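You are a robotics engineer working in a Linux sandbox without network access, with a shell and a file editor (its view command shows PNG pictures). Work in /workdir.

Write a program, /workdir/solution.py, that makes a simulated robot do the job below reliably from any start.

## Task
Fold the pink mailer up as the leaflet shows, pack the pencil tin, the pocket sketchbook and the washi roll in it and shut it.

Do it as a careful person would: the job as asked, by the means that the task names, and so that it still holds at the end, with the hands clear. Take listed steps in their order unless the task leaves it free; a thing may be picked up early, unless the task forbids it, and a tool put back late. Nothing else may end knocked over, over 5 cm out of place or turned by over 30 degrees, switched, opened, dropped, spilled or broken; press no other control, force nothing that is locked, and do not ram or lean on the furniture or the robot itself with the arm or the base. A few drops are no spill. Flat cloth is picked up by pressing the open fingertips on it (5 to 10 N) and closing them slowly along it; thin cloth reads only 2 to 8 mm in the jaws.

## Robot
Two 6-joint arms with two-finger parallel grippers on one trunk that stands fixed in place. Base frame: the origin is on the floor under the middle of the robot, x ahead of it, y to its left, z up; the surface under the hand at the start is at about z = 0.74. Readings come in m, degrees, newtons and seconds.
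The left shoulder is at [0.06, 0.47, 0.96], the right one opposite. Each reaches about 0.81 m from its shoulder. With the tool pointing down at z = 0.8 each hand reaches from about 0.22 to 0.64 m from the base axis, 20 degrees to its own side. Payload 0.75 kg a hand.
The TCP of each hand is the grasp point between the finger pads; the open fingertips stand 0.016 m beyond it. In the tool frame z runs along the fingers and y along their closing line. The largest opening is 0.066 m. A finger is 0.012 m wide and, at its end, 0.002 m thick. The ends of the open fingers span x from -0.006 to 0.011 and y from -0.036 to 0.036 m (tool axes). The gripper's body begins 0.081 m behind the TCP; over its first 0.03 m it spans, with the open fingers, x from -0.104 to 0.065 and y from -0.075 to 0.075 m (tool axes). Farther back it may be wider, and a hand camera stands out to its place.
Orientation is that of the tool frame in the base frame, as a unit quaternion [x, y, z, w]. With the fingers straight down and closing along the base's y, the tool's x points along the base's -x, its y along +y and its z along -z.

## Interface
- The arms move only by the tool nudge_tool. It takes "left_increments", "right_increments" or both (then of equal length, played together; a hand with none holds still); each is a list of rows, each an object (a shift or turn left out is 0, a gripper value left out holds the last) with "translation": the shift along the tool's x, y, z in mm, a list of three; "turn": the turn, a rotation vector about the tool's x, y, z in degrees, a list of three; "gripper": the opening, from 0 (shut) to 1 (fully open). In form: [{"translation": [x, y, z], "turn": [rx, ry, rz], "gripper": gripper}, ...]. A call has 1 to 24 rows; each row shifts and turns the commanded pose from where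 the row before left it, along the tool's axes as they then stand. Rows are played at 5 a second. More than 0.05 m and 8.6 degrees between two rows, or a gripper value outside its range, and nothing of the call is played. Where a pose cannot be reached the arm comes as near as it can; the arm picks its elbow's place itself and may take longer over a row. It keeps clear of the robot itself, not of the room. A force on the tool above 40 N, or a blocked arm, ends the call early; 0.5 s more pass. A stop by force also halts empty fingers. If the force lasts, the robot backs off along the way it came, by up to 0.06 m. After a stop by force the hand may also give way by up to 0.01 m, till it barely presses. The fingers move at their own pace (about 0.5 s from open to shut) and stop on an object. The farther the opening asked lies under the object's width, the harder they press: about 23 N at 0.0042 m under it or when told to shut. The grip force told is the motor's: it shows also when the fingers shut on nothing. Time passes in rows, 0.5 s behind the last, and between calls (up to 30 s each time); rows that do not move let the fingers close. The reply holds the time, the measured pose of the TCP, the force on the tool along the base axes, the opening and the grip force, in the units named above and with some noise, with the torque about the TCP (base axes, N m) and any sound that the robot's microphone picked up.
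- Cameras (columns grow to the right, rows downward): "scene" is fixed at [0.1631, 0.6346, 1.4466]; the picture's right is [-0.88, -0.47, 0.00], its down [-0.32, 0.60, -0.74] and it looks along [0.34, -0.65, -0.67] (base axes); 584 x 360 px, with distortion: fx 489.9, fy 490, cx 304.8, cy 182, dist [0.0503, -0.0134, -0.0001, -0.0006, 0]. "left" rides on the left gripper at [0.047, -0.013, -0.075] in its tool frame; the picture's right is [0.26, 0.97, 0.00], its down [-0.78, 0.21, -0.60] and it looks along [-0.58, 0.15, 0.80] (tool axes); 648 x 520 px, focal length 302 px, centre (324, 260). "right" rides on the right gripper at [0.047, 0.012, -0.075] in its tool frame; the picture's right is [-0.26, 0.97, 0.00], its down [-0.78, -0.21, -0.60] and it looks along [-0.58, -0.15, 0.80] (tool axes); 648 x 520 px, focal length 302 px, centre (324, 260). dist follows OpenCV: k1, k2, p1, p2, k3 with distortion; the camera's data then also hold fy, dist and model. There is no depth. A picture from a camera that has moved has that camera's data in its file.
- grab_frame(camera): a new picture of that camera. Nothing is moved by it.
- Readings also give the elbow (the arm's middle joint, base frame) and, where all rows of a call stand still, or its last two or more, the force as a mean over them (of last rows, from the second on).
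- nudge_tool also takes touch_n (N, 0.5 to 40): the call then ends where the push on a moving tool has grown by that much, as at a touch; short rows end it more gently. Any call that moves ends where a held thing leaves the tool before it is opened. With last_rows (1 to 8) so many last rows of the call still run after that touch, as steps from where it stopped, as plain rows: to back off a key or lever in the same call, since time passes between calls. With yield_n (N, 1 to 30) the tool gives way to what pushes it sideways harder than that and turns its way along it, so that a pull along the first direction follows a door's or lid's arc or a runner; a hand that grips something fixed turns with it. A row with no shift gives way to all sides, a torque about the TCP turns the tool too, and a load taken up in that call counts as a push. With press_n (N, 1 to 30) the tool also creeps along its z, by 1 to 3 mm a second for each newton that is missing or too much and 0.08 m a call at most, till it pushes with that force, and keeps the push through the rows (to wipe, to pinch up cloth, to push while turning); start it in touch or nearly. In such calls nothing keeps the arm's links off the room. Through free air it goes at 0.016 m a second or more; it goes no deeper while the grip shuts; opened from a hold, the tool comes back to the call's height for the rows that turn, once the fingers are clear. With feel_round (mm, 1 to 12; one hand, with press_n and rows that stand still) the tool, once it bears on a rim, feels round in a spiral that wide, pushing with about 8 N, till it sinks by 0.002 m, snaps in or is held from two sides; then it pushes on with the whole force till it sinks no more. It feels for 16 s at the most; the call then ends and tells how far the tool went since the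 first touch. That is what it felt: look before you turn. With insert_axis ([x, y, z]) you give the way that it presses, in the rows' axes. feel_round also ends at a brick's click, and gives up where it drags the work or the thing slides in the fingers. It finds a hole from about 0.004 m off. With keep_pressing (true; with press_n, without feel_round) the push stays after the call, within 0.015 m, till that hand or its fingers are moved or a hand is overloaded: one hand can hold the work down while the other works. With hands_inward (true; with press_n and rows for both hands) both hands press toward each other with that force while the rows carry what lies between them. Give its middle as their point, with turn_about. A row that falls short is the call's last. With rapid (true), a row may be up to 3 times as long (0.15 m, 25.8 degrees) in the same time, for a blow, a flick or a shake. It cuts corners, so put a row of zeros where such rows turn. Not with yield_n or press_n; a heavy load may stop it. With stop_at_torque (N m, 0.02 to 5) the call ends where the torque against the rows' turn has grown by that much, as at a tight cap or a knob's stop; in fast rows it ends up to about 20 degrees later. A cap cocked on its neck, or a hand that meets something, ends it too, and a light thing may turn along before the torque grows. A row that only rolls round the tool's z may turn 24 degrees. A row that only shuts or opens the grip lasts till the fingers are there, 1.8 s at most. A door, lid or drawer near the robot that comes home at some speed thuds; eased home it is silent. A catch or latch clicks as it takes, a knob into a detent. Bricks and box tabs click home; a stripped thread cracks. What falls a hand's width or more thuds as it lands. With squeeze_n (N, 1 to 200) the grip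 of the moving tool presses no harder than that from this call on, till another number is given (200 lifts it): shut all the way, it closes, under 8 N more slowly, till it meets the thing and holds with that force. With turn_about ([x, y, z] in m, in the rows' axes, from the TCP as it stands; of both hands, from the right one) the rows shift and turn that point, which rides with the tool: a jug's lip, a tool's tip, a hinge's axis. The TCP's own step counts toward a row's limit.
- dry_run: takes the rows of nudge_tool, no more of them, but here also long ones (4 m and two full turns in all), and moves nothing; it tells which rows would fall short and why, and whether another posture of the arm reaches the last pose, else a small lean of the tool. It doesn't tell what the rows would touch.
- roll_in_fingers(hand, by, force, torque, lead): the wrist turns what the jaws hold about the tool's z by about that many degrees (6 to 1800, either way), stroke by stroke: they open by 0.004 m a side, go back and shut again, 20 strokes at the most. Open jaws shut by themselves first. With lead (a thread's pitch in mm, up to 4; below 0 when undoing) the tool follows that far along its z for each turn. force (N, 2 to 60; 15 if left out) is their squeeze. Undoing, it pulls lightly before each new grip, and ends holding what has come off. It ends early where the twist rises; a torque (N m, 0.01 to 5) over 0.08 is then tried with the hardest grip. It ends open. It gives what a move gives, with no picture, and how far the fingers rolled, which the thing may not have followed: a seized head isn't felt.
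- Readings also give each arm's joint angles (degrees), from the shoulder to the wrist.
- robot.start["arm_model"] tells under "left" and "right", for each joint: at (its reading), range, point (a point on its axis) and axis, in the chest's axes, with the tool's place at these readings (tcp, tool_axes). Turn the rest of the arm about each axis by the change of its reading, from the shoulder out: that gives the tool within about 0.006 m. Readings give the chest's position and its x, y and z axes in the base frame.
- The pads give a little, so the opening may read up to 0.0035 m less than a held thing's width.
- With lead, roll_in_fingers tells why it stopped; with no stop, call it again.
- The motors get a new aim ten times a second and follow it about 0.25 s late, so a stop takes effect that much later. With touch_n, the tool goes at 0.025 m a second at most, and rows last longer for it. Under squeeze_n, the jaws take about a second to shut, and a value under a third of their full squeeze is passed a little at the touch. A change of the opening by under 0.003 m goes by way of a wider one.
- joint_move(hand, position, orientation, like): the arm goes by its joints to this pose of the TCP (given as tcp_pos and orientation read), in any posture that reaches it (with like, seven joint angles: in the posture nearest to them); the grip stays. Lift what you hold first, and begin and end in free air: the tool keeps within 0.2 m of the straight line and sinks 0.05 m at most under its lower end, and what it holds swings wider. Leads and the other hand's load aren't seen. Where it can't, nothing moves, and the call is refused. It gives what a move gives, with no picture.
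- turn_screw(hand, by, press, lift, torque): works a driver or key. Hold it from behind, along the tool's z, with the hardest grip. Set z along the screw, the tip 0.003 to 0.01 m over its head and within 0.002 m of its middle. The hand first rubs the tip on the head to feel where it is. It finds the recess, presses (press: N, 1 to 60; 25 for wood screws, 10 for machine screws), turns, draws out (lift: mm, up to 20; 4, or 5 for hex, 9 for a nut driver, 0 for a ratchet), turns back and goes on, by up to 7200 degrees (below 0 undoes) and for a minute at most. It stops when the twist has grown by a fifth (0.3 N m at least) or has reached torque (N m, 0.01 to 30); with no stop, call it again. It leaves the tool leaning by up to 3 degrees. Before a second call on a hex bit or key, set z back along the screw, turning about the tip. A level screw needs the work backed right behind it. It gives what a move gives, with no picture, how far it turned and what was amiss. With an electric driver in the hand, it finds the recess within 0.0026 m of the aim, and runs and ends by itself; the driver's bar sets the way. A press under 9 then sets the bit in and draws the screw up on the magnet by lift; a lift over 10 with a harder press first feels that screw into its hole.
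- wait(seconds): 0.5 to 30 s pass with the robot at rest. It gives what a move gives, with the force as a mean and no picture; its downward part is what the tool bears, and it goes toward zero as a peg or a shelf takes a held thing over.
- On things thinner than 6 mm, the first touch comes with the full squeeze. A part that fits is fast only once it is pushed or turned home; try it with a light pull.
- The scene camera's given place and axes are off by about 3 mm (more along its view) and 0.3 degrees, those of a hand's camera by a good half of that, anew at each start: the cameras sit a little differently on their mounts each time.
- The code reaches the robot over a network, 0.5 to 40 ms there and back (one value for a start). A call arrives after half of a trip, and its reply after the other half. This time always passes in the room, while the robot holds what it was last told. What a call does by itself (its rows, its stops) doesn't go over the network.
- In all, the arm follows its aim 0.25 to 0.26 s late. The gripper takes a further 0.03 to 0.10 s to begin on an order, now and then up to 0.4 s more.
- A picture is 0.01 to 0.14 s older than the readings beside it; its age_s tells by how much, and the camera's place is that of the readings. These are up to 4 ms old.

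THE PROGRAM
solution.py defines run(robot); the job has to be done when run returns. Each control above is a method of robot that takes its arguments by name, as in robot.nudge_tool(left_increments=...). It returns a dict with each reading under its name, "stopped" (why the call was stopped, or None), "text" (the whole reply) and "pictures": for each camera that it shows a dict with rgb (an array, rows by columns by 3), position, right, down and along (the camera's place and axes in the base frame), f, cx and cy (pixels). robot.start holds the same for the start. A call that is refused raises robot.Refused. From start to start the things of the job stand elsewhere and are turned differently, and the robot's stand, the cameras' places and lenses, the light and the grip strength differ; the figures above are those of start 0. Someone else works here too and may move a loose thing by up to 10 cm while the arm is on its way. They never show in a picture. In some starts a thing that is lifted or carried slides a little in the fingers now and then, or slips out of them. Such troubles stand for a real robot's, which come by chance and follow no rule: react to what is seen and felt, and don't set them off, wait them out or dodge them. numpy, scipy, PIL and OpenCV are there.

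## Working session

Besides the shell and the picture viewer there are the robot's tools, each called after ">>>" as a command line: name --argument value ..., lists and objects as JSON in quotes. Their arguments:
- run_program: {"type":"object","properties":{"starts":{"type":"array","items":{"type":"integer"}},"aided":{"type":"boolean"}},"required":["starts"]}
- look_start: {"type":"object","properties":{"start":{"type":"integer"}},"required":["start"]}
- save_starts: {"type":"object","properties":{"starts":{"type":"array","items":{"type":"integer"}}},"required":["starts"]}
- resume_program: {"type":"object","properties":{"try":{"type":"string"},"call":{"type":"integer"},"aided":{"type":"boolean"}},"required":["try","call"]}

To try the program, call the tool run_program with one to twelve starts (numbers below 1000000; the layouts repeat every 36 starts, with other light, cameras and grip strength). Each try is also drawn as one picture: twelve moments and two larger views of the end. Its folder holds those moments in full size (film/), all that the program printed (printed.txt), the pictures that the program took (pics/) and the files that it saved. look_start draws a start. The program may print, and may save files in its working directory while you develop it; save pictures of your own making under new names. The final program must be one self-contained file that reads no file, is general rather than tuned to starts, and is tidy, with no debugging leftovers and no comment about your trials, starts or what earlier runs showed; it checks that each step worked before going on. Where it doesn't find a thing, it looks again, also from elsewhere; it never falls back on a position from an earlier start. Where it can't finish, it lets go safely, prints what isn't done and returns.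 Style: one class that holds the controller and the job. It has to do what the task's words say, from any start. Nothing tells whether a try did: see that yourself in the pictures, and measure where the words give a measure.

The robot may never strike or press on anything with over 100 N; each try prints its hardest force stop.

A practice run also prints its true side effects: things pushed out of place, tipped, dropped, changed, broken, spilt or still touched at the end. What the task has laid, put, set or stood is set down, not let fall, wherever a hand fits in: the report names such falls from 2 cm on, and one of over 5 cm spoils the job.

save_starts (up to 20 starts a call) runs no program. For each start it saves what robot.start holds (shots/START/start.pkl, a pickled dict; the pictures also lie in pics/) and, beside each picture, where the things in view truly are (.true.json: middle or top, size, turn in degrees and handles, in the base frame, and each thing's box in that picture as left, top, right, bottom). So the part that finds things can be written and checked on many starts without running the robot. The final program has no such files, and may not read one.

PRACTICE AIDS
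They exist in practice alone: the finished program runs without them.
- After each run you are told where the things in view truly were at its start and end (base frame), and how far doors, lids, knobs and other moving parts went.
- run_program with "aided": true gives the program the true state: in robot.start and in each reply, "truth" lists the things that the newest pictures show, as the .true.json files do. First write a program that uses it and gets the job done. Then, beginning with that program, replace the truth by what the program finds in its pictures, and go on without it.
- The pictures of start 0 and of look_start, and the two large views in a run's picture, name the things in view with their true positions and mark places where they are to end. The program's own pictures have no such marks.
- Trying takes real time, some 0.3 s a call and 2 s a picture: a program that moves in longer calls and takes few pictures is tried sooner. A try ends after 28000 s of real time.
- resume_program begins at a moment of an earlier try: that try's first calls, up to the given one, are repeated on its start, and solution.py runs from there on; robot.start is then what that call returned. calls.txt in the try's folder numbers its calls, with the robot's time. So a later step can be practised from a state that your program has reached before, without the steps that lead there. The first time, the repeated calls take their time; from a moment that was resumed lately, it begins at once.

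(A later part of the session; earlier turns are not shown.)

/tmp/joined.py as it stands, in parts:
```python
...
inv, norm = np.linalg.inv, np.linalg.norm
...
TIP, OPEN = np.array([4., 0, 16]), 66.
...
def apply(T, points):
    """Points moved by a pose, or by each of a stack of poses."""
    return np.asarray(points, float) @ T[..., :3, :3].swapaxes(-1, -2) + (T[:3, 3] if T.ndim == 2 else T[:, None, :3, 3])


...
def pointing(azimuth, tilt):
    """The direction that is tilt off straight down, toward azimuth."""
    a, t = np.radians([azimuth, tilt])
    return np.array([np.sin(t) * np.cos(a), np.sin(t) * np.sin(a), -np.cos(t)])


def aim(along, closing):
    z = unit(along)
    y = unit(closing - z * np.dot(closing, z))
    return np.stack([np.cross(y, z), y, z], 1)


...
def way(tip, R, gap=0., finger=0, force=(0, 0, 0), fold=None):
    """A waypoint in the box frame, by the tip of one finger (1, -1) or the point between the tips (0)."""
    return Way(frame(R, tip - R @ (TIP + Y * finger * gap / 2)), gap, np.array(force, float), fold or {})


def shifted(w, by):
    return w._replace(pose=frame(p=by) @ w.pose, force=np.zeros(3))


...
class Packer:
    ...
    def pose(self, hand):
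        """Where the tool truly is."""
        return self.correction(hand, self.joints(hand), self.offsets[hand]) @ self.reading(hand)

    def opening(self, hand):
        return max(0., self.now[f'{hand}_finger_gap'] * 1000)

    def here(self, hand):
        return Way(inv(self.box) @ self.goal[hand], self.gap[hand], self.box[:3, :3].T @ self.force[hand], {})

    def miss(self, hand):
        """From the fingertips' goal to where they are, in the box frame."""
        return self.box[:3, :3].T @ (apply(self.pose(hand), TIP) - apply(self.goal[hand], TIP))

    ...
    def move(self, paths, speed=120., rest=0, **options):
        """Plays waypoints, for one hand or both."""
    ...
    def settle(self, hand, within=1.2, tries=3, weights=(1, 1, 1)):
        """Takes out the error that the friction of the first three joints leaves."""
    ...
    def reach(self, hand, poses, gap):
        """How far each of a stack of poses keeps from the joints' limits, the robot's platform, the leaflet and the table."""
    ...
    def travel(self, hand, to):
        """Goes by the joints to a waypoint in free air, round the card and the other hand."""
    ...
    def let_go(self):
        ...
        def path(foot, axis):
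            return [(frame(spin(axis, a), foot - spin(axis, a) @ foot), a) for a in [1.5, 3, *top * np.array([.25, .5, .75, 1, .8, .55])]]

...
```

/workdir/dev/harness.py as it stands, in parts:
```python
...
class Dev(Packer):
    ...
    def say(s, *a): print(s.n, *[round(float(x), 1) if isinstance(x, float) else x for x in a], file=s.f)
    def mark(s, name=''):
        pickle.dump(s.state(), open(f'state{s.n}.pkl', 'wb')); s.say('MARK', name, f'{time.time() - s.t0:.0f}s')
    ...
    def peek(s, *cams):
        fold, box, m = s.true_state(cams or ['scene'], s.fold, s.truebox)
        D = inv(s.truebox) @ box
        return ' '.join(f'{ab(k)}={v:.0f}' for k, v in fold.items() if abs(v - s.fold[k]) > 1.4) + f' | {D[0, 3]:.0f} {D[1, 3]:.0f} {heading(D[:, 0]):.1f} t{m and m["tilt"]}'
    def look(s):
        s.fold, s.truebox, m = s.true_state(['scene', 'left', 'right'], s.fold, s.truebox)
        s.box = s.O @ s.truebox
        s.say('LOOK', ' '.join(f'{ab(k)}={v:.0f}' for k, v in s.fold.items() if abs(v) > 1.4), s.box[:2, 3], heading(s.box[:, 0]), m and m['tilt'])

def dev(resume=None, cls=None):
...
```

View /workdir/view/a.png

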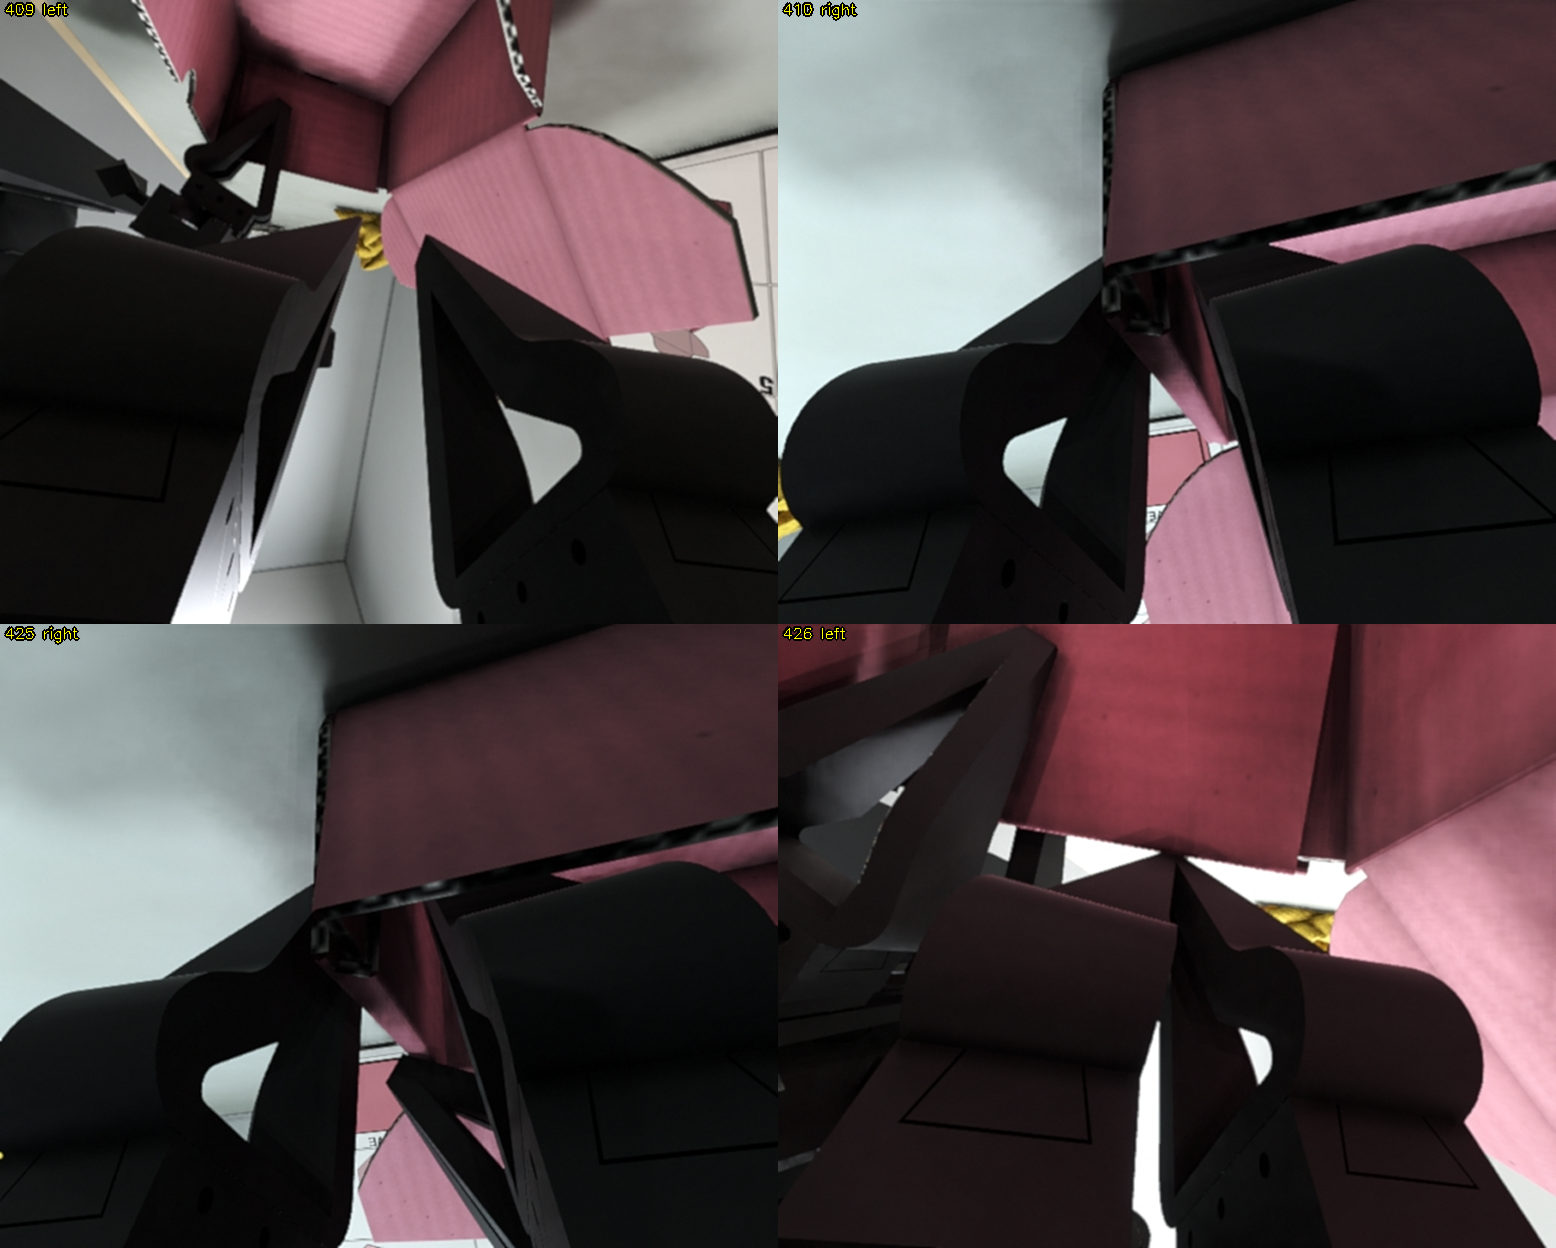

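```bash
cd /workdir; cat > dev/tab.py <<'E'
import pickle,sys,glob,numpy as np
for r in sys.argv[2:]:
    L=pickle.load(open(glob.glob(f'runs/{r}*')[0]+'/log.pkl','rb'))
    last=None; side=sys.argv[1]
    for e in L:
        t=e['truth']
        try: a,b,c=[t[side+' '+k]['now'] for k in ('outer wall','wall top','inner wall')]
        except KeyError: continue
        if (a,b,c)==last or b+c<100: continue
        last=(a,b,c); A=np.radians(np.cumsum([a,b,c]))
        x=83.2+np.dot([63.2,6.7,64.4],np.cos(A)); z=1.5+np.dot([63.2,6.7,64.4],np.sin(A))
        print(r,e['n'],a,b,c,'tab %.1f %.2f low %.2f'%(x,z,z-1.5*abs(np.cos(A[2]))),[t[k]['now'] if k in t else None for k in ('front wall','back wall',side+' front ear',side+' back ear')], round(e['now'][side+'_finger_gap']*1000,1))
E
python dev/tab.py right 053 059 060 061 062
```

```text
053 331 86.4 63.9 59.6 tab 25.5 35.79 low 34.49 [73.7, 69.6, 88.1, 87.9] 23.9
053 333 86.3 60.8 64.5 tab 26.8 34.46 low 33.19 [73.7, 69.6, 88.1, 87.9] 35.1
053 335 86.6 58.1 71.2 tab 29.3 30.70 low 29.48 [73.8, 69.6, 88.2, 88.0] 43.4
053 337 86.7 57.1 72.4 tab 29.5 30.52 low 29.31 [73.8, 69.6, 88.3, 88.0] 50.8
053 339 88.1 62.2 79.4 tab 37.8 18.87 low 17.90 [73.8, 69.6, 88.8, 88.7] 41.2
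053 341 88.6 60.9 90.6 tab 46.9 12.25 low 11.51 [73.9, 69.6, 88.9, 89.1] 35.5
053 343 89.1 56.6 102.6 tab 54.8 8.63 low 8.08 [74.0, 69.5, 89.1, 89.1] 26.9
053 345 89.5 53.4 110.7 tab 60.2 6.96 low 6.54 [74.1, 69.4, 89.4, 89.2] 21.1
053 347 90.3 55.6 122.6 tab 75.6 4.08 low 4.04 [74.2, 69.3, 89.8, 89.8] 8.9
053 349 90.4 56.4 122.9 tab 76.8 3.97 low 3.96 [74.4, 69.1, 89.8, 89.8] 7.8
053 354 52.9 32.3 68.7 tab 64.1 86.92 low 85.57 [74.7, 68.8, 75.4, 73.7] 29.8
059 353 90.0 78.4 51.3 tab 27.1 24.91 low 23.76 [84.2, None, 89.5, 89.5] 43.4
059 356 89.9 79.7 66.3 tab 40.6 12.58 low 11.74 [84.2, 91.3, 89.5, 89.5] 43.6
059 359 89.7 81.2 86.1 tab 62.4 3.01 low 2.67 [84.2, 91.3, 89.4, 89.5] 27.2
059 362 89.6 70.1 105.0 tab 71.4 2.90 low 2.76 [84.5, 91.3, 89.4, 89.4] 15.1
059 363 90.1 68.2 112.9 tab 78.2 2.79 low 2.76 [84.5, 91.3, 89.6, 89.6] 15.1
059 365 90.1 68.2 111.8 tab 77.0 2.78 low 2.77 [84.7, 91.4, 89.6, 89.6] 8.8
059 371 50.7 43.6 61.6 tab 63.9 83.38 low 82.02 [84.8, None, 82.0, 76.1] 29.3
060 368 90.1 68.4 111.6 tab 77.0 2.76 low 2.75 [84.8, 91.4, 89.6, 89.6] 9.0
060 372 89.9 68.2 108.9 tab 73.7 2.89 low 2.81 [84.9, 91.4, 89.5, 89.5] 12.6
060 375 90.1 67.9 112.1 tab 77.0 2.81 low 2.81 [85.0, 91.4, 89.6, 89.6] 8.6
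060 377 90.1 68.5 111.5 tab 77.0 2.74 low 2.74 [85.2, 91.4, 89.6, 89.6] 8.5
060 380 90.1 67.3 112.7 tab 77.0 2.87 low 2.87 [85.4, 91.4, 89.6, 89.6] 9.0
060 382 90.1 68.0 112.0 tab 77.0 2.80 low 2.80 [85.7, 91.4, 89.6, 89.6] 8.9
060 385 90.1 67.2 112.8 tab 77.0 2.89 low 2.88 [85.9, 91.4, 89.6, 89.6] 9.1
060 387 90.1 68.2 111.8 tab 77.0 2.78 low 2.77 [86.4, 91.4, 89.6, 89.6] 9.0
061 390 90.0 69.7 110.3 tab 76.9 2.62 low 2.62 [86.1, 91.3, 89.5, 89.5] 8.7
061 391 90.0 69.8 110.3 tab 77.0 2.61 low 2.61 [86.1, 91.3, 89.5, 89.5] 8.7
061 394 89.3 66.2 103.7 tab 65.8 4.21 low 3.93 [82.4, 90.7, 89.3, 89.4] 20.0
061 397 90.0 69.4 110.6 tab 76.9 2.66 low 2.66 [81.3, 90.6, 89.5, 89.5] 8.3
061 400 90.3 71.3 108.9 tab 77.1 2.42 low 2.40 [81.3, 90.6, 89.9, 89.8] 8.4
061 401 90.3 71.3 108.8 tab 77.0 2.42 low 2.41 [81.3, 90.6, 89.9, 89.8] 8.4
061 403 89.8 70.8 108.2 tab 75.8 2.54 low 2.51 [81.3, 82.6, 89.4, 89.5] 14.6
061 417 90.1 69.9 108.8 tab 75.4 2.61 low 2.57 [81.3, 81.2, 89.6, 90.4] 14.6
061 420 90.2 70.3 109.7 tab 76.9 2.54 low 2.53 [81.3, 81.3, 89.9, 90.0] 9.0
061 423 90.3 70.3 109.7 tab 76.9 2.53 low 2.52 [81.4, 81.3, 89.9, 90.0] 9.0
061 426 90.3 69.6 109.1 tab 75.5 2.61 low 2.59 [81.4, 81.2, 89.8, 89.9] 13.9
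062 408 90.0 70.5 109.5 tab 76.9 2.54 low 2.54 [81.3, 82.5, 89.5, 89.5] 8.6
062 416 89.5 68.5 105.7 tab 70.5 3.20 low 3.03 [81.3, 81.6, 89.4, 89.4] 14.1
062 419 89.9 68.8 106.1 tab 71.2 3.00 low 2.86 [81.3, 80.6, 89.5, 90.2] 13.6
062 420 89.8 68.8 106.1 tab 71.2 3.02 low 2.88 [81.3, 80.6, 89.5, 90.2] 13.6
062 422 89.7 69.4 105.5 tab 71.2 2.98 low 2.83 [81.3, 80.6, 89.4, 89.9] 13.6
062 425 89.8 69.6 105.2 tab 71.1 2.94 low 2.80 [81.3, 80.7, 89.5, 90.2] 13.6
062 426 89.8 69.7 105.2 tab 71.2 2.92 low 2.78 [81.3, 80.7, 89.5, 90.2] 13.6
062 428 90.0 70.2 109.8 tab 76.9 2.57 low 2.57 [81.3, 80.8, 89.5, 90.0] 9.0
062 431 90.0 70.2 109.9 tab 77.0 2.57 low 2.57 [81.3, 80.9, 89.5, 89.9] 8.7
062 434 89.9 69.6 106.9 tab 73.0 2.77 low 2.68 [81.3, 80.9, 89.5, 90.1] 13.6
```

```bash
cd /workdir; cat runs/061_start29/solution.py; cat runs/061_start29/out.txt | cut -c1-150; cat runs/059_start29/solution.py
```

```text
import sys; sys.path.insert(0,'/workdir/dev')
from harness import *
def job(s):
    hand='right'
    def tell(t,h='right'): s.say(t,round(s.opening(hand),1),s.now[hand+'_grasp_force'],s.miss(h).round(),np.array(s.now[h+'_force']).round(),s.peek(hand,'left'))
    s.let_go(); s.look()
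    s.goal[hand]=s.pose(hand); w=s.here(hand); s.say(apply(w.pose,TIP))
    s.move({hand:[shifted(w,Z*8)._replace(gap=20)]},30,rest=2,squeeze_n=13); tell('open')
    s.move({hand:[shifted(w,Z*8)._replace(gap=0)]},30,rest=6); tell('regrip')
    s.move({hand:[w._replace(force=-Z*22,gap=0)]},15,rest=3); tell('drag')
    w=way(apply(w.pose,TIP)+[0,-4,14],spin(X,8)@w.pose[:3,:3],14)
    s.move({hand:[s.here(hand)._replace(gap=14,force=0*Z),w]},30,rest=2); s.look(); s.mark()
    turns=[aim(pointing(az,t),spin(Z,az)@Y*f) for t,az,f in itertools.product((56,50,62),(0,-15,-30),(1,-1))]
    poses=np.array([way(np.array([78,y,69])+unit(R[:,2]*61+R[:,0]*22*np.sign(R[2,0]))*12+R[:,0]*5.5*np.sign(R[2,0]),R).pose for y in (20,28,35) for R in turns])
    room=np.minimum(s.reach('left',poses,0),s.reach('left',poses@frame(p=-50*Z),0))
    cloud=np.r_[s.arm_points('right',s.here('right')),card_points(s.fold,('right wall top','right inner wall','right outer wall','right back ear'))]
    room=np.minimum(room,hand_distance(poses,0,cloud)); i=room.argmax(); h=Way(poses[i],0.,np.zeros(3),{})
    s.say('room',room[i],apply(h.pose,TIP),h.pose[:3,2]*100,h.pose[:3,0]*100)
    s.travel('left',drawn_back(h,60)); s.move({'left':[shifted(h,Z*10)]}); s.settle('left',1.5,3,(1,1,0)); tell('over','left'); s.mark()
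    for f in (6,14):
        s.move({'left':[shifted(h,-Z*2)._replace(force=-Z*f)]},20,rest=2); tell(f,'left')
    s.move({hand:[w._replace(gap=0)]},30,rest=8,squeeze_n=7); tell('shut','left')
    s.move({'left':[shifted(h,-Z*2)._replace(force=-Z*24)]},20,rest=2); tell(24,'left')
    s.move({hand:[w._replace(gap=14)]},30,rest=3); tell('open','left')
    s.mark()
run=dev(('060_start29',387))(job)
392 LOOK FW=86 BW=91 L=-35 LFE=66 LBE=55 LIW=11 RFE=90 RBE=90 RLW=13 ROW=90 RWT=70 RIW=110 [409.6 -51.7] -84.7 0
392 [ 81.4 -17.2  12.6]
395 open 20.0 1.3 [ 2. -1. -1.] [ 0. -0. -3.] FW=82 RWT=66 RIW=104 | 8 0 -0.6 t3
398 regrip 8.3 22.3 [ 1. -1. -0.] [-0.  1.  0.] FW=81 | 3 4 -2.1 t2
401 drag 8.4 22.0 [ 3. -3. -5.] [-2. -2. 22.] FW=81 RWT=71 RIW=109 | 5 2 -3.1 t0
405 LOOK FW=81 BW=83 L=-35 LFE=66 LBE=55 LIW=11 RFE=89 RBE=90 RLW=13 ROW=90 RWT=71 RIW=108 [413.8 -55.9] -87.3 0
405 MARK  20s
405 room -9.8 [92.  16.3 72.2] [ 85.3 -22.9 -46.9] [-45.3  12.2 -88.3]
405 travel left 1 0 8
407 NOTE left hand out of reach, approached as far as the arm can: row 3 (row 3: joint 2 at its end (1 is at the shoulder); short by 0.015 m and 1.0 d
412 over 14.6 0.0 [-5. -4. -3.] [ 3. -2.  0.]  | -0 0 -0.0 t1
412 MARK  28s
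413 NOTE left hand out of reach, approached as far as the arm can: row 1 (row 1: joint 2 at its end (1 is at the shoulder); short by 0.008 m and 0.0 d
415 6 14.6 0.1 [-6. -5.  5.] [ 3. -4. -1.]  | -0 0 -0.0 t2
418 14 14.6 0.4 [ -7. -11.  -1.] [ 7. -8.  6.]  | -3 1 -0.5 t0
421 shut 9.0 7.8 [ -7. -12.  -1.] [ 5. -5.  6.] L=-36 RIW=110 | -2 -3 0.9 t0
422 NOTE left hand out of reach, approached as far as the arm can: row 1 (row 1: joint 2 at its end (1 is at the shoulder); short by 0.031 m and 3.0 d
424 24 9.0 7.5 [ -7. -12.  -1.] [ 6. -5.  7.] L=-36 RIW=110 | -2 -3 0.9 t0
427 open 13.9 0.9 [ -7. -12.  -1.] [ 5. -7.  6.] L=-37 | -2 -3 0.9 t0
427 MARK  43s
427 MARK end 43s
import sys; sys.path.insert(0,'/workdir/dev')
from harness import *
class D(Dev):
    def roll(s,hand,ways):
        def tell(t): s.say(t,round(s.opening(hand)),s.miss(hand).round(),s.miss(s.holding).round(),np.array(s.now[hand+'_force']).round(),s.peek(hand,OTHER[hand]))
        for i in range(0,len(ways),2):
            s.move({hand:ways[max(0,i-1):i+1]},50); tell([round(v) for v in list(ways[i].fold.values())[:3]])
        s.move({hand:[ways[-1]._replace(gap=0)]},rest=4); tell('pinch'); s.mark()
def job(s):
    s.fold['right outer wall']=50.
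    s.brace('left'); s.mark(); s.open_lid('right',-60); s.look(); s.mark(); s.roll_over('right'); s.look(); s.mark()
run=dev(('049_start29',308),D)(job)
```

```bash
cd /workdir; cat >> dev/harness.py <<'E'

def tabinfo(s, side):
    t = s.truth
    try: a = [t[side + ' ' + k]['now'] for k in ('outer wall', 'wall top', 'inner wall')]
    except KeyError: return '?'
    A = np.radians(np.cumsum(a))
    return f'{a} tab {83.2 + np.dot([63.2, 6.7, 64.4], np.cos(A)):.1f} {1.5 + np.dot([63.2, 6.7, 64.4], np.sin(A)):.2f} ' + ' '.join(str(t[k]['now']) if k in t else '-' for k in ('front wall', 'back wall'))
E
cat > solution.py <<'E'
import sys; sys.path.insert(0,'/workdir/dev')
from harness import *
def job(s):
    hand='right'
    def tell(t,h='right'):
        p=s.peek(hand); s.say(t,round(s.opening(hand),1),s.miss(h).round(),np.array(s.now[h+'_force']).round(),tabinfo(s,'right'),p.split('|')[1])
    w=s.here(hand)
    s.move({hand:[w._replace(gap=0)]},30,rest=6,squeeze_n=8); tell('shut')
    s.move({hand:[w._replace(gap=0,force=-Z*15)]},30,rest=2); tell('drag')
    for g in (11,14.5,18,22,30):
        s.move({hand:[w._replace(gap=g,force=-Z*8)]},30,rest=2); tell(g)
    s.move({hand:[shifted(w,Z*65)._replace(gap=30)]},60,rest=2); tell('up'); s.look(); s.mark()
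    if s.fold['right inner wall']<100: return
    R=aim(pointing(180,8),Y*np.sign(w.pose[0,1])*1)
    cands=[way(np.array([76.,0,69]),aim(pointing(180,8),Y*f)) for f in (1,-1)]
    h=max(cands,key=lambda c:s.reach(hand,c.pose[None],0)[0])
    s.travel(hand,shifted(h,Z*25)); s.move({hand:[shifted(h,Z*6)]}); s.settle(hand,1,3,(1,1,0)); tell('over')
    for f in (5,10,16,22):
        s.move({hand:[shifted(h,-Z*2)._replace(force=-Z*f)]},20,rest=2); tell(f)
    s.move({hand:[shifted(h,Z*25)]},20,rest=2); tell('off')
run=dev(('061_start29',405))(job)
E
grep -n . runs/061_start29/calls.txt | sed -n '1,3p;$p' | cut -c1-150; sed -n 1,8p runs/062_start29/calls.txt | cut -c1-100; ls runs/062_start29/pics | head -3;  ls runs/061_start29/pics | head -30 | tr '\n' ' '
```

```text
1:1 1.4 s nudge_tool
2:2 4.3 s nudge_tool
3:3 4.3 s grab_frame
427:427 692.6 s grab_frame
1 1.4 s nudge_tool
2 4.3 s nudge_tool
3 4.3 s grab_frame
4 8.2 s nudge_tool
5 8.2 s grab_frame
6 13.4 s nudge_tool
7 13.4 s grab_frame
8 17.5 s nudge_tool
466_right.json
466_right.png
469_scene.json
446_right.json 446_right.png 449_scene.json 449_scene.png 450_left.json 450_left.png 451_right.json 451_right.png 453_right.json 453_right.png 454_left.json 454_left.png 456_right.json 456_right.png 457_left.json 457_left.png 459_right.json 459_right.png 460_left.json 460_left.png 462_scene.json 462_scene.png 463_left.json 463_left.png 464_right.json 464_right.png 470_right.json 470_right.png 471_left.json 471_left.png 
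```

>>> resume_program --try "061_start29" --call 405 --aided true

```text
start 29: the program ran to its end; ended at 692 s after 19 calls; force stops 0; side effects: parcel right side is still touched; parcel right inner is still touched; parcel front is still touched; picture: runs/063_start29/film.png
truly, at the start (base frame, m): pink mailer middle [0.366, -0.065, 0.741], turned -102.0 degrees; pencil tin middle [0.52, 0.273, 0.754], turned -90.0 degrees; pink mailer inside top [0.37, -0.066, 0.743], turned -102.0 degrees; pocket sketchbook middle [0.367, 0.285, 0.754], turned -11.0 degrees; washi roll middle [0.445, 0.279, 0.754], turned -95.0 degrees; pink mailer front wall middle [0.286, -0.048, 0.741], turned to 0.0 degrees (shut 90.0, open 0.0); pink mailer back wall middle [0.448, -0.083, 0.741], turned to -0.0 degrees (shut 90.0, open 0.0); pink mailer right outer wall middle [0.342, -0.178, 0.741], turned to -0.0 degrees (shut 90.0, open 0.0); pink mailer right front ear middle [0.265, -0.148, 0.741], turned to -0.0 degrees (shut 90.0, open 0.0); order board middle [0.445, 0.279, 0.745], turned -95.0 degrees; pink mailer left front ear middle [0.308, 0.052, 0.741], turned to -0.0 degrees (shut 90.0, open 0.0); pink mailer left outer wall middle [0.39, 0.047, 0.741], turned to -0.0 degrees (shut 90.0, open 0.0); pink mailer right back ear middle [0.425, -0.182, 0.741], turned to 0.0 degrees (shut 90.0, open 0.0); pink mailer right wall top middle [0.335, -0.212, 0.741], turned to -0.0 degrees (shut 90.0, open 0.0); pink mailer left back ear middle [0.468, 0.018, 0.741], turned to 0.0 degrees (shut 90.0, open 0.0); pink mailer left wall top middle [0.398, 0.081, 0.741], turned to -0.0 degrees (shut 90.0, open 0.0)
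truly, at the end (base frame, m): pink mailer middle [0.4, -0.075, 0.782], turned -84.0 degrees; pink mailer inside top [0.405, -0.075, 0.782], turned -84.0 degrees; pink mailer right front ear middle [0.385, -0.149, 0.837], turned to 89.0 degrees (shut 90.0, open 0.0); pink mailer right inner wall middle [0.417, -0.129, 0.832], turned to 91.1 degrees (shut 90.0, open 0.0); pink mailer right outer wall middle [0.417, -0.151, 0.827], turned to 87.9 degrees (shut 90.0, open 0.0); pink mailer right wall top middle [0.426, -0.143, 0.858], turned to 58.1 degrees (shut 90.0, open 0.0); pink mailer right back ear middle [0.45, -0.145, 0.818], turned to 89.0 degrees (shut 90.0, open 0.0); pink mailer front wall middle [0.354, -0.072, 0.826], turned to 81.0 degrees (shut 90.0, open 0.0); pink mailer left front ear middle [0.366, 0.017, 0.806], turned to 65.8 degrees (shut 90.0, open 0.0); pink mailer left back ear middle [0.436, 0.024, 0.785], turned to 54.8 degrees (shut 90.0, open 0.0); pink mailer left wall top middle [0.386, 0.072, 0.755], turned to 0.6 degrees (shut 90.0, open 0.0); pink mailer back wall middle [0.463, -0.066, 0.796], turned to 81.0 degrees (shut 90.0, open 0.0); pink mailer left outer wall middle [0.389, 0.037, 0.761], turned to 0.9 degrees (shut 90.0, open 0.0); pink mailer left inner wall middle [0.384, 0.105, 0.756], turned to 11.3 degrees (shut 90.0, open 0.0); pink mailer left lid wing middle [0.508, 0.042, 0.832], turned to 0.0 degrees (shut 90.0, open 0.0); pink mailer right lid wing middle [0.524, -0.143, 0.871], turned to 13.0 degrees (shut 90.0, open 0.0)
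truly, parts that move: pink mailer front wall turns from 90 (shut) to 0 (open) degrees: 0 at the start, 0 to 81.3 on the way, 81 at the end; pink mailer back wall turns from 90 (shut) to 0 (open) degrees: -0 at the start, -0 to 82.6 on the way, 81 at the end; pink mailer right outer wall turns from 90 (shut) to 0 (open) degrees: -0 at the start, -0 to 89.9 on the way, 87.9 at the end; pink mailer right front ear turns from 90 (shut) to 0 (open) degrees: -0 at the start, -0 to 89.5 on the way, 89 at the end; pink mailer left front ear turns from 90 (shut) to 0 (open) degrees: -0 at the start, -0 to 65.8 on the way, 65.8 at the end; pink mailer left outer wall turns from 90 (shut) to 0 (open) degrees: -0 at the start, -0 to 0.9 on the way, 0.9 at the end; pink mailer right back ear turns from 90 (shut) to 0 (open) degrees: 0 at the start, 0 to 89.5 on the way, 89 at the end; pink mailer right wall top turns from 90 (shut) to 0 (open) degrees: -0 at the start, -0 to 70.8 on the way, 58.1 at the end
```

```bash
cd /workdir; ./o | grep -v -e travel -e force -e tool
```

```text
407 shut 8.7 [ 1. 1. -0.] [2. 4. 0.] [89.9, 70.8, 109.3] tab 77.0 2.51 81.3 82.5 -2 0 -0.0 t0
409 drag 8.7 [ 2. -0. -1.] [4. 3. 6.] [89.9, 70.8, 109.2] tab 76.9 2.51 81.3 82.5 -1 -1 -0.5 t0
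411 11 11.6 [ 4. -2. -3.] [ 1. 1. -0.] [89.7, 69.3, 108.1] tab 74.0 2.78 81.3 82.4 2 -2 -0.0 t0
413 14.5 14.6 [ 4. -2. -3.] [ 2. 2. -0.] [89.5, 68.3, 105.3] tab 69.8 3.30 81.3 82.4 4 -2 -0.0 t0
415 18 17.7 [ 4. -2. -3.] [ 0. -0. -1.] [89.3, 67.1, 102.7] tab 65.7 4.14 81.3 82.1 5 -2 0.5 t0
417 22 22.1 [ 4. -3. -3.] [1. 0. 0.] [89.0, 65.6, 99.5] tab 60.6 5.63 81.3 81.7 6 -3 0.7 t0
419 30 30.3 [ 5. -2. -3.] [ 1. 3. -1.] [88.5, 62.3, 94.3] tab 51.9 9.53 81.3 81.4 10 -3 1.6 t0
421 up 30.5 [-0. 1. 1.] [ 1. 2. -3.] [87.9, 58.1, 91.1] tab 45.0 14.33 81.0 81.0 13 -13 3.0 t19
424 LOOK FW=81 BW=81 L=-35 LFE=66 LBE=55 LIW=11 RFE=89 RBE=89 RLW=13 ROW=88 RWT=58 RIW=91 [401.6 -69.9] -84.3 19
424 MARK 32s
424 MARK end 32s
```

```bash
cd /workdir; cat > solution.py <<'E'
import sys; sys.path.insert(0,'/workdir/dev')
from harness import *
def job(s):
    hand='right'
    def tell(t,h='left'):
        p=s.peek(hand); T=inv(s.box)@s.pose(h)
        s.say(t,round(s.opening(hand),1),apply(T,TIP+[5.5,0,0]).round(1),np.array(s.now[h+'_force']).round(),tabinfo(s,'right'),p.split('|')[1])
    w=s.here(hand); h=s.here('left'); c=apply(h.pose,TIP+[5.5,0,0])
    s.move({hand:[w._replace(gap=0)]},30,rest=10,squeeze_n=4); tell('shut')
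    for x in (82,79.5,77,74.5):
        up=shifted(h,np.array([x,c[1],74])-c)
        s.move({'left':[up]},30); s.settle('left',1,3,(1,1,0))
        for f in (10,22):
            s.move({'left':[shifted(up,-Z*8)._replace(force=-Z*f)]},20,rest=2); tell((x,f))
        s.move({'left':[up]},30)
run=dev(('062_start29',417))(job)
E
```

```text
(no output)
```

>>> resume_program --try "062_start29" --call 417 --aided true

```text
start 29: the program ran to its end; ended at 716 s after 33 calls; force stops 0; side effects: parcel right side is still touched; parcel right inner is still touched; picture: runs/064_start29/film.png
truly, at the start (base frame, m): pink mailer middle [0.366, -0.065, 0.741], turned -102.0 degrees; pencil tin middle [0.52, 0.273, 0.754], turned -90.0 degrees; pink mailer inside top [0.37, -0.066, 0.743], turned -102.0 degrees; pocket sketchbook middle [0.367, 0.285, 0.754], turned -11.0 degrees; washi roll middle [0.445, 0.279, 0.754], turned -95.0 degrees; pink mailer front wall middle [0.286, -0.048, 0.741], turned to 0.0 degrees (shut 90.0, open 0.0); pink mailer back wall middle [0.448, -0.083, 0.741], turned to -0.0 degrees (shut 90.0, open 0.0); pink mailer right outer wall middle [0.342, -0.178, 0.741], turned to -0.0 degrees (shut 90.0, open 0.0); pink mailer right front ear middle [0.265, -0.148, 0.741], turned to -0.0 degrees (shut 90.0, open 0.0); order board middle [0.445, 0.279, 0.745], turned -95.0 degrees; pink mailer left front ear middle [0.308, 0.052, 0.741], turned to -0.0 degrees (shut 90.0, open 0.0); pink mailer left outer wall middle [0.39, 0.047, 0.741], turned to -0.0 degrees (shut 90.0, open 0.0); pink mailer right back ear middle [0.425, -0.182, 0.741], turned to 0.0 degrees (shut 90.0, open 0.0); pink mailer right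 wall top middle [0.335, -0.212, 0.741], turned to -0.0 degrees (shut 90.0, open 0.0); pink mailer left back ear middle [0.468, 0.018, 0.741], turned to 0.0 degrees (shut 90.0, open 0.0); pink mailer left wall top middle [0.398, 0.081, 0.741], turned to -0.0 degrees (shut 90.0, open 0.0)
truly, at the end (base frame, m): pink mailer middle [0.394, -0.026, 0.742], turned -90.0 degrees; pencil tin middle [0.52, 0.273, 0.754], turned -90.0 degrees; pink mailer inside top [0.398, -0.026, 0.743], turned -90.0 degrees; pocket sketchbook middle [0.367, 0.285, 0.754], turned -11.0 degrees; washi roll middle [0.445, 0.279, 0.754], turned -95.0 degrees; pink mailer right front ear middle [0.361, -0.107, 0.775], turned to 89.4 degrees (shut 90.0, open 0.0); pink mailer right inner wall middle [0.394, -0.103, 0.775], turned to 100.5 degrees (shut 90.0, open 0.0); pink mailer right outer wall middle [0.394, -0.11, 0.774], turned to 89.6 degrees (shut 90.0, open 0.0); pink mailer right wall top middle [0.394, -0.106, 0.806], turned to 79.8 degrees (shut 90.0, open 0.0); pink mailer right back ear middle [0.428, -0.106, 0.775], turned to 89.4 degrees (shut 90.0, open 0.0); pink mailer front wall middle [0.338, -0.026, 0.773], turned to 81.9 degrees (shut 90.0, open 0.0); pink mailer right lid wing middle [0.487, -0.121, 0.842], turned to 13.1 degrees (shut 90.0, open 0.0); pink mailer back wall middle [0.45, -0.026, 0.773], turned to 81.8 degrees (shut 90.0, open 0.0); pink mailer lid middle [0.491, -0.026, 0.839], turned to -38.1 degrees (shut 90.0, open 0.0); pink mailer left front ear middle [0.359, 0.063, 0.774], turned to 65.8 degrees (shut 90.0, open 0.0); pink mailer tuck flap middle [0.547, -0.026, 0.892], turned to -0.8 degrees (shut 90.0, open 0.0)
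truly, parts that move: pink mailer front wall turns from 90 (shut) to 0 (open) degrees: 0 at the start, 0 to 81.9 on the way, 81.9 at the end; pink mailer back wall turns from 90 (shut) to 0 (open) degrees: -0 at the start, -0 to 82.6 on the way, 81.8 at the end; pink mailer right outer wall turns from 90 (shut) to 0 (open) degrees: -0 at the start, -0 to 90.3 on the way, 89.6 at the end; pink mailer right front ear turns from 90 (shut) to 0 (open) degrees: -0 at the start, -0 to 90 on the way, 89.4 at the end; pink mailer left front ear turns from 90 (shut) to 0 (open) degrees: -0 at the start, -0 to 65.8 on the way, 65.8 at the end; pink mailer left outer wall turns from 90 (shut) to 0 (open) degrees: -0 at the start, -0 to 0.4 on the way, 0.1 at the end; pink mailer right back ear turns from 90 (shut) to 0 (open) degrees: 0 at the start, 0 to 90 on the way, 89.4 at the end; pink mailer right wall top turns from 90 (shut) to 0 (open) degrees: -0 at the start, -0 to 79.9 on the way, 79.8 at the end
```

```bash
cd /workdir; ./o | grep -v -e travel -e force -e tool
```

```text
419 shut 9.1 [86.8 17.9 70.4] [ 6. -7. -2.] [89.9, 69.4, 110.7] tab 77.0 2.67 81.3 81.5 1 1 -0.0 t0
422 (82, 10) 9.2 [82.3 18.1 65.6] [-2. 4. 16.] [90.0, 70.4, 109.6] tab 76.9 2.55 81.3 81.2 1 1 -0.0 t0
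424 (82, 22) 9.2 [82.3 18.2 65.1] [ 1. 0. 28.] [90.3, 71.1, 109.0] tab 77.0 2.44 81.4 81.2 1 1 -0.0 t0
431 (79.5, 10) 9.2 [82.3 17.4 65.9] [ 0. 1. 15.] [90.2, 71.2, 108.9] tab 77.0 2.44 81.4 81.4 0 1 -0.0 t0
433 (79.5, 22) 9.2 [82.2 17.8 65.5] [-6. 6. 27.] [90.3, 71.7, 108.4] tab 76.9 2.37 81.5 81.4 1 1 -0.0 t0
438 (77, 10) 9.2 [77.6 19.8 65.2] [-4. 4. 17.] [90.2, 73.0, 107.2] tab 77.0 2.24 81.6 81.5 0 1 -0.0 t1
440 (77, 22) 9.5 [77.5 20. 64.3] [-0. -0. 27.] [90.1, 76.8, 103.5] tab 77.0 1.82 81.7 81.6 1 1 -0.2 t1
446 NOTE heard: click
447 (74.5, 10) 9.5 [72.2 22. 55.6] [-1. 3. 11.] [89.6, 79.9, 100.5] tab 77.1 1.52 81.9 81.9 1 2 -0.4 t2
449 (74.5, 22) 9.3 [60.5 14.4 19.8] [ 2. -0. 5.] [89.6, 79.9, 100.5] tab 77.1 1.52 81.9 81.8 2 3 -0.9 t0
450 MARK end 58s
```

```bash
cd /workdir; cat > solution.py <<'E'
import sys; sys.path.insert(0,'/workdir/dev')
from harness import *
def job(s):
    hand='right'
    def tell(t,h='right'):
        p=s.peek(hand); T=inv(s.box)@s.pose(h)
        s.say(t,round(s.opening(hand),1),s.now[hand+'_grasp_force'],apply(T,TIP).round(1),np.array(s.now[h+'_force']).round(),tabinfo(s,'right'),p.split('|')[1])
    w=s.here(hand)._replace(gap=0); tell('start')
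    s.move({hand:[w]},30,rest=6,squeeze_n=5); tell('light')
    s.move({hand:[shifted(w,Z*22)._replace(force=Z*6)]},20,rest=1); tell('up')
    s.move({hand:[shifted(w,Z*22)]},20,rest=1); s.let_go(); tell('released'); s.mark()
    for z,f,q in ((16,10,5),(10,12,5),(4,16,8),(-3,22,12)):
        s.move({hand:[shifted(w,Z*z)._replace(force=-Z*f)]},10,rest=2,squeeze_n=q); tell((z,f,q))
run=dev(('059_start29',366))(job)
E
```

```text
(no output)
```

>>> resume_program --try "059_start29" --call 366 --aided true

```text
start 29: the program ran to its end; ended at 662 s after 17 calls; force stops 0; side effects: parcel is still touched; parcel right side is still touched; parcel right inner is still touched; picture: runs/065_start29/film.png
truly, at the start (base frame, m): pink mailer middle [0.366, -0.065, 0.741], turned -102.0 degrees; pencil tin middle [0.52, 0.273, 0.754], turned -90.0 degrees; pink mailer inside top [0.37, -0.066, 0.743], turned -102.0 degrees; pocket sketchbook middle [0.367, 0.285, 0.754], turned -11.0 degrees; washi roll middle [0.445, 0.279, 0.754], turned -95.0 degrees; pink mailer front wall middle [0.286, -0.048, 0.741], turned to 0.0 degrees (shut 90.0, open 0.0); pink mailer back wall middle [0.448, -0.083, 0.741], turned to -0.0 degrees (shut 90.0, open 0.0); pink mailer right outer wall middle [0.342, -0.178, 0.741], turned to -0.0 degrees (shut 90.0, open 0.0); pink mailer right front ear middle [0.265, -0.148, 0.741], turned to -0.0 degrees (shut 90.0, open 0.0); order board middle [0.445, 0.279, 0.745], turned -95.0 degrees; pink mailer left front ear middle [0.308, 0.052, 0.741], turned to -0.0 degrees (shut 90.0, open 0.0); pink mailer left outer wall middle [0.39, 0.047, 0.741], turned to -0.0 degrees (shut 90.0, open 0.0); pink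 mailer right back ear middle [0.425, -0.182, 0.741], turned to 0.0 degrees (shut 90.0, open 0.0); pink mailer right wall top middle [0.335, -0.212, 0.741], turned to -0.0 degrees (shut 90.0, open 0.0); pink mailer left back ear middle [0.468, 0.018, 0.741], turned to 0.0 degrees (shut 90.0, open 0.0); pink mailer left wall top middle [0.398, 0.081, 0.741], turned to -0.0 degrees (shut 90.0, open 0.0)
truly, at the end (base frame, m): pink mailer middle [0.404, -0.065, 0.741], turned -89.0 degrees; pink mailer inside top [0.408, -0.065, 0.743], turned -89.0 degrees; pocket sketchbook middle [0.367, 0.285, 0.754], turned -11.0 degrees; pink mailer right front ear middle [0.374, -0.145, 0.773], turned to 89.6 degrees (shut 90.0, open 0.0); pink mailer right outer wall middle [0.405, -0.148, 0.773], turned to 90.1 degrees (shut 90.0, open 0.0); pink mailer right inner wall middle [0.405, -0.142, 0.776], turned to 109.5 degrees (shut 90.0, open 0.0); pink mailer right back ear middle [0.434, -0.145, 0.772], turned to 89.6 degrees (shut 90.0, open 0.0); pink mailer right wall top middle [0.405, -0.145, 0.806], turned to 70.6 degrees (shut 90.0, open 0.0); pink mailer front wall middle [0.35, -0.066, 0.773], turned to 84.7 degrees (shut 90.0, open 0.0); pink mailer left lid wing middle [0.483, 0.031, 0.846], turned to 0.0 degrees (shut 90.0, open 0.0); pink mailer back wall middle [0.456, -0.064, 0.773], turned to 89.8 degrees (shut 90.0, open 0.0); pink mailer left front ear middle [0.37, 0.023, 0.773], turned to 69.1 degrees (shut 90.0, open 0.0); pink mailer left back ear middle [0.435, 0.026, 0.772], turned to 62.6 degrees (shut 90.0, open 0.0); pink mailer left inner wall middle [0.402, 0.118, 0.748], turned to 11.3 degrees (shut 90.0, open 0.0); pink mailer left wall top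 middle [0.402, 0.085, 0.742], turned to 0.6 degrees (shut 90.0, open 0.0); pink mailer right lid wing middle [0.481, -0.158, 0.849], turned to 13.0 degrees (shut 90.0, open 0.0)
truly, parts that move: pink mailer front wall turns from 90 (shut) to 0 (open) degrees: 0 at the start, 0 to 84.8 on the way, 84.7 at the end; pink mailer back wall turns from 90 (shut) to 0 (open) degrees: -0 at the start, -0 to 91.4 on the way, 89.8 at the end; pink mailer right outer wall turns from 90 (shut) to 0 (open) degrees: -0 at the start, -0 to 90.2 on the way, 90.1 at the end; pink mailer right front ear turns from 90 (shut) to 0 (open) degrees: -0 at the start, -0 to 89.7 on the way, 89.6 at the end; pink mailer left front ear turns from 90 (shut) to 0 (open) degrees: -0 at the start, -0 to 72.9 on the way, 69.1 at the end; pink mailer left outer wall turns from 90 (shut) to 0 (open) degrees: -0 at the start, -0 to 7 on the way, 0.8 at the end; pink mailer right back ear turns from 90 (shut) to 0 (open) degrees: 0 at the start, 0 to 89.7 on the way, 89.6 at the end; pink mailer right wall top turns from 90 (shut) to 0 (open) degrees: -0 at the start, -0 to 70.6 on the way, 70.6 at the end
```

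```bash
cd /workdir; ./o | grep -v -e travel -e force -e tool
```

```text
367 start 8.7 23.4 [77.7 3.1 20.3] [-3. -3. 7.] [90.1, 68.2, 111.8] tab 77.0 2.78 84.8 91.4 -4 11 4.1 t0
369 light 8.7 23.0 [77.7 3.2 20.3] [-3. -2. 8.] [90.1, 68.2, 111.8] tab 77.0 2.78 84.8 91.4 -4 11 4.1 t0
371 up 10.1 7.5 [76.3 -1.4 39.9] [ 0. 1. -8.] [90.2, 64.4, 115.4] tab 76.9 3.17 84.7 - -1 10 2.5 t7
375 released 9.3 4.0 [78.6 1.1 40.5] [ 4. 4. -2.] [90.2, 64.6, 115.2] tab 76.9 3.15 84.7 90.0 -1 14 0.9 t3
375 MARK 15s
377 (16, 10, 5) 8.8 3.4 [84.5 -4. 23.6] [0. 1. 2.] [90.2, 64.7, 115.1] tab 76.9 3.14 84.7 90.0 4 10 -0.5 t2
379 (10, 12, 5) 9.2 3.9 [86. -5.4 15.3] [-1. -1. 5.] [90.1, 66.5, 113.4] tab 76.9 2.96 84.7 89.9 5 9 0.0 t0
381 (4, 16, 8) 9.0 6.3 [87. -6.7 9.4] [2. 3. 8.] [90.0, 68.6, 111.4] tab 77.0 2.74 84.7 89.8 6 9 -0.5 t0
383 (-3, 22, 12) 8.9 12.1 [87.2 -6.5 4.8] [ 0. -0. 20.] [90.1, 70.6, 109.5] tab 77.0 2.51 84.7 89.8 6 9 -0.2 t0
383 MARK end 31s
```

```bash
cd /workdir; ls runs/064_start29/film; python - <<'E'
import cv2,glob
fs=sorted(glob.glob('runs/064_start29/film/*'))
print([ (f.split('/')[-1],cv2.imread(f).shape) for f in fs][-4:])
E
```

```text
00_680s.png
01_680s.png
02_680s.png
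03_680s.png
04_680s.png
05_680s.png
06_716s.png
07_716s.png
08_716s.png
09_716s.png
10_716s.png
11_716s.png
[('08_716s.png', (400, 640, 3)), ('09_716s.png', (400, 640, 3)), ('10_716s.png', (400, 640, 3)), ('11_716s.png', (400, 640, 3))]
```

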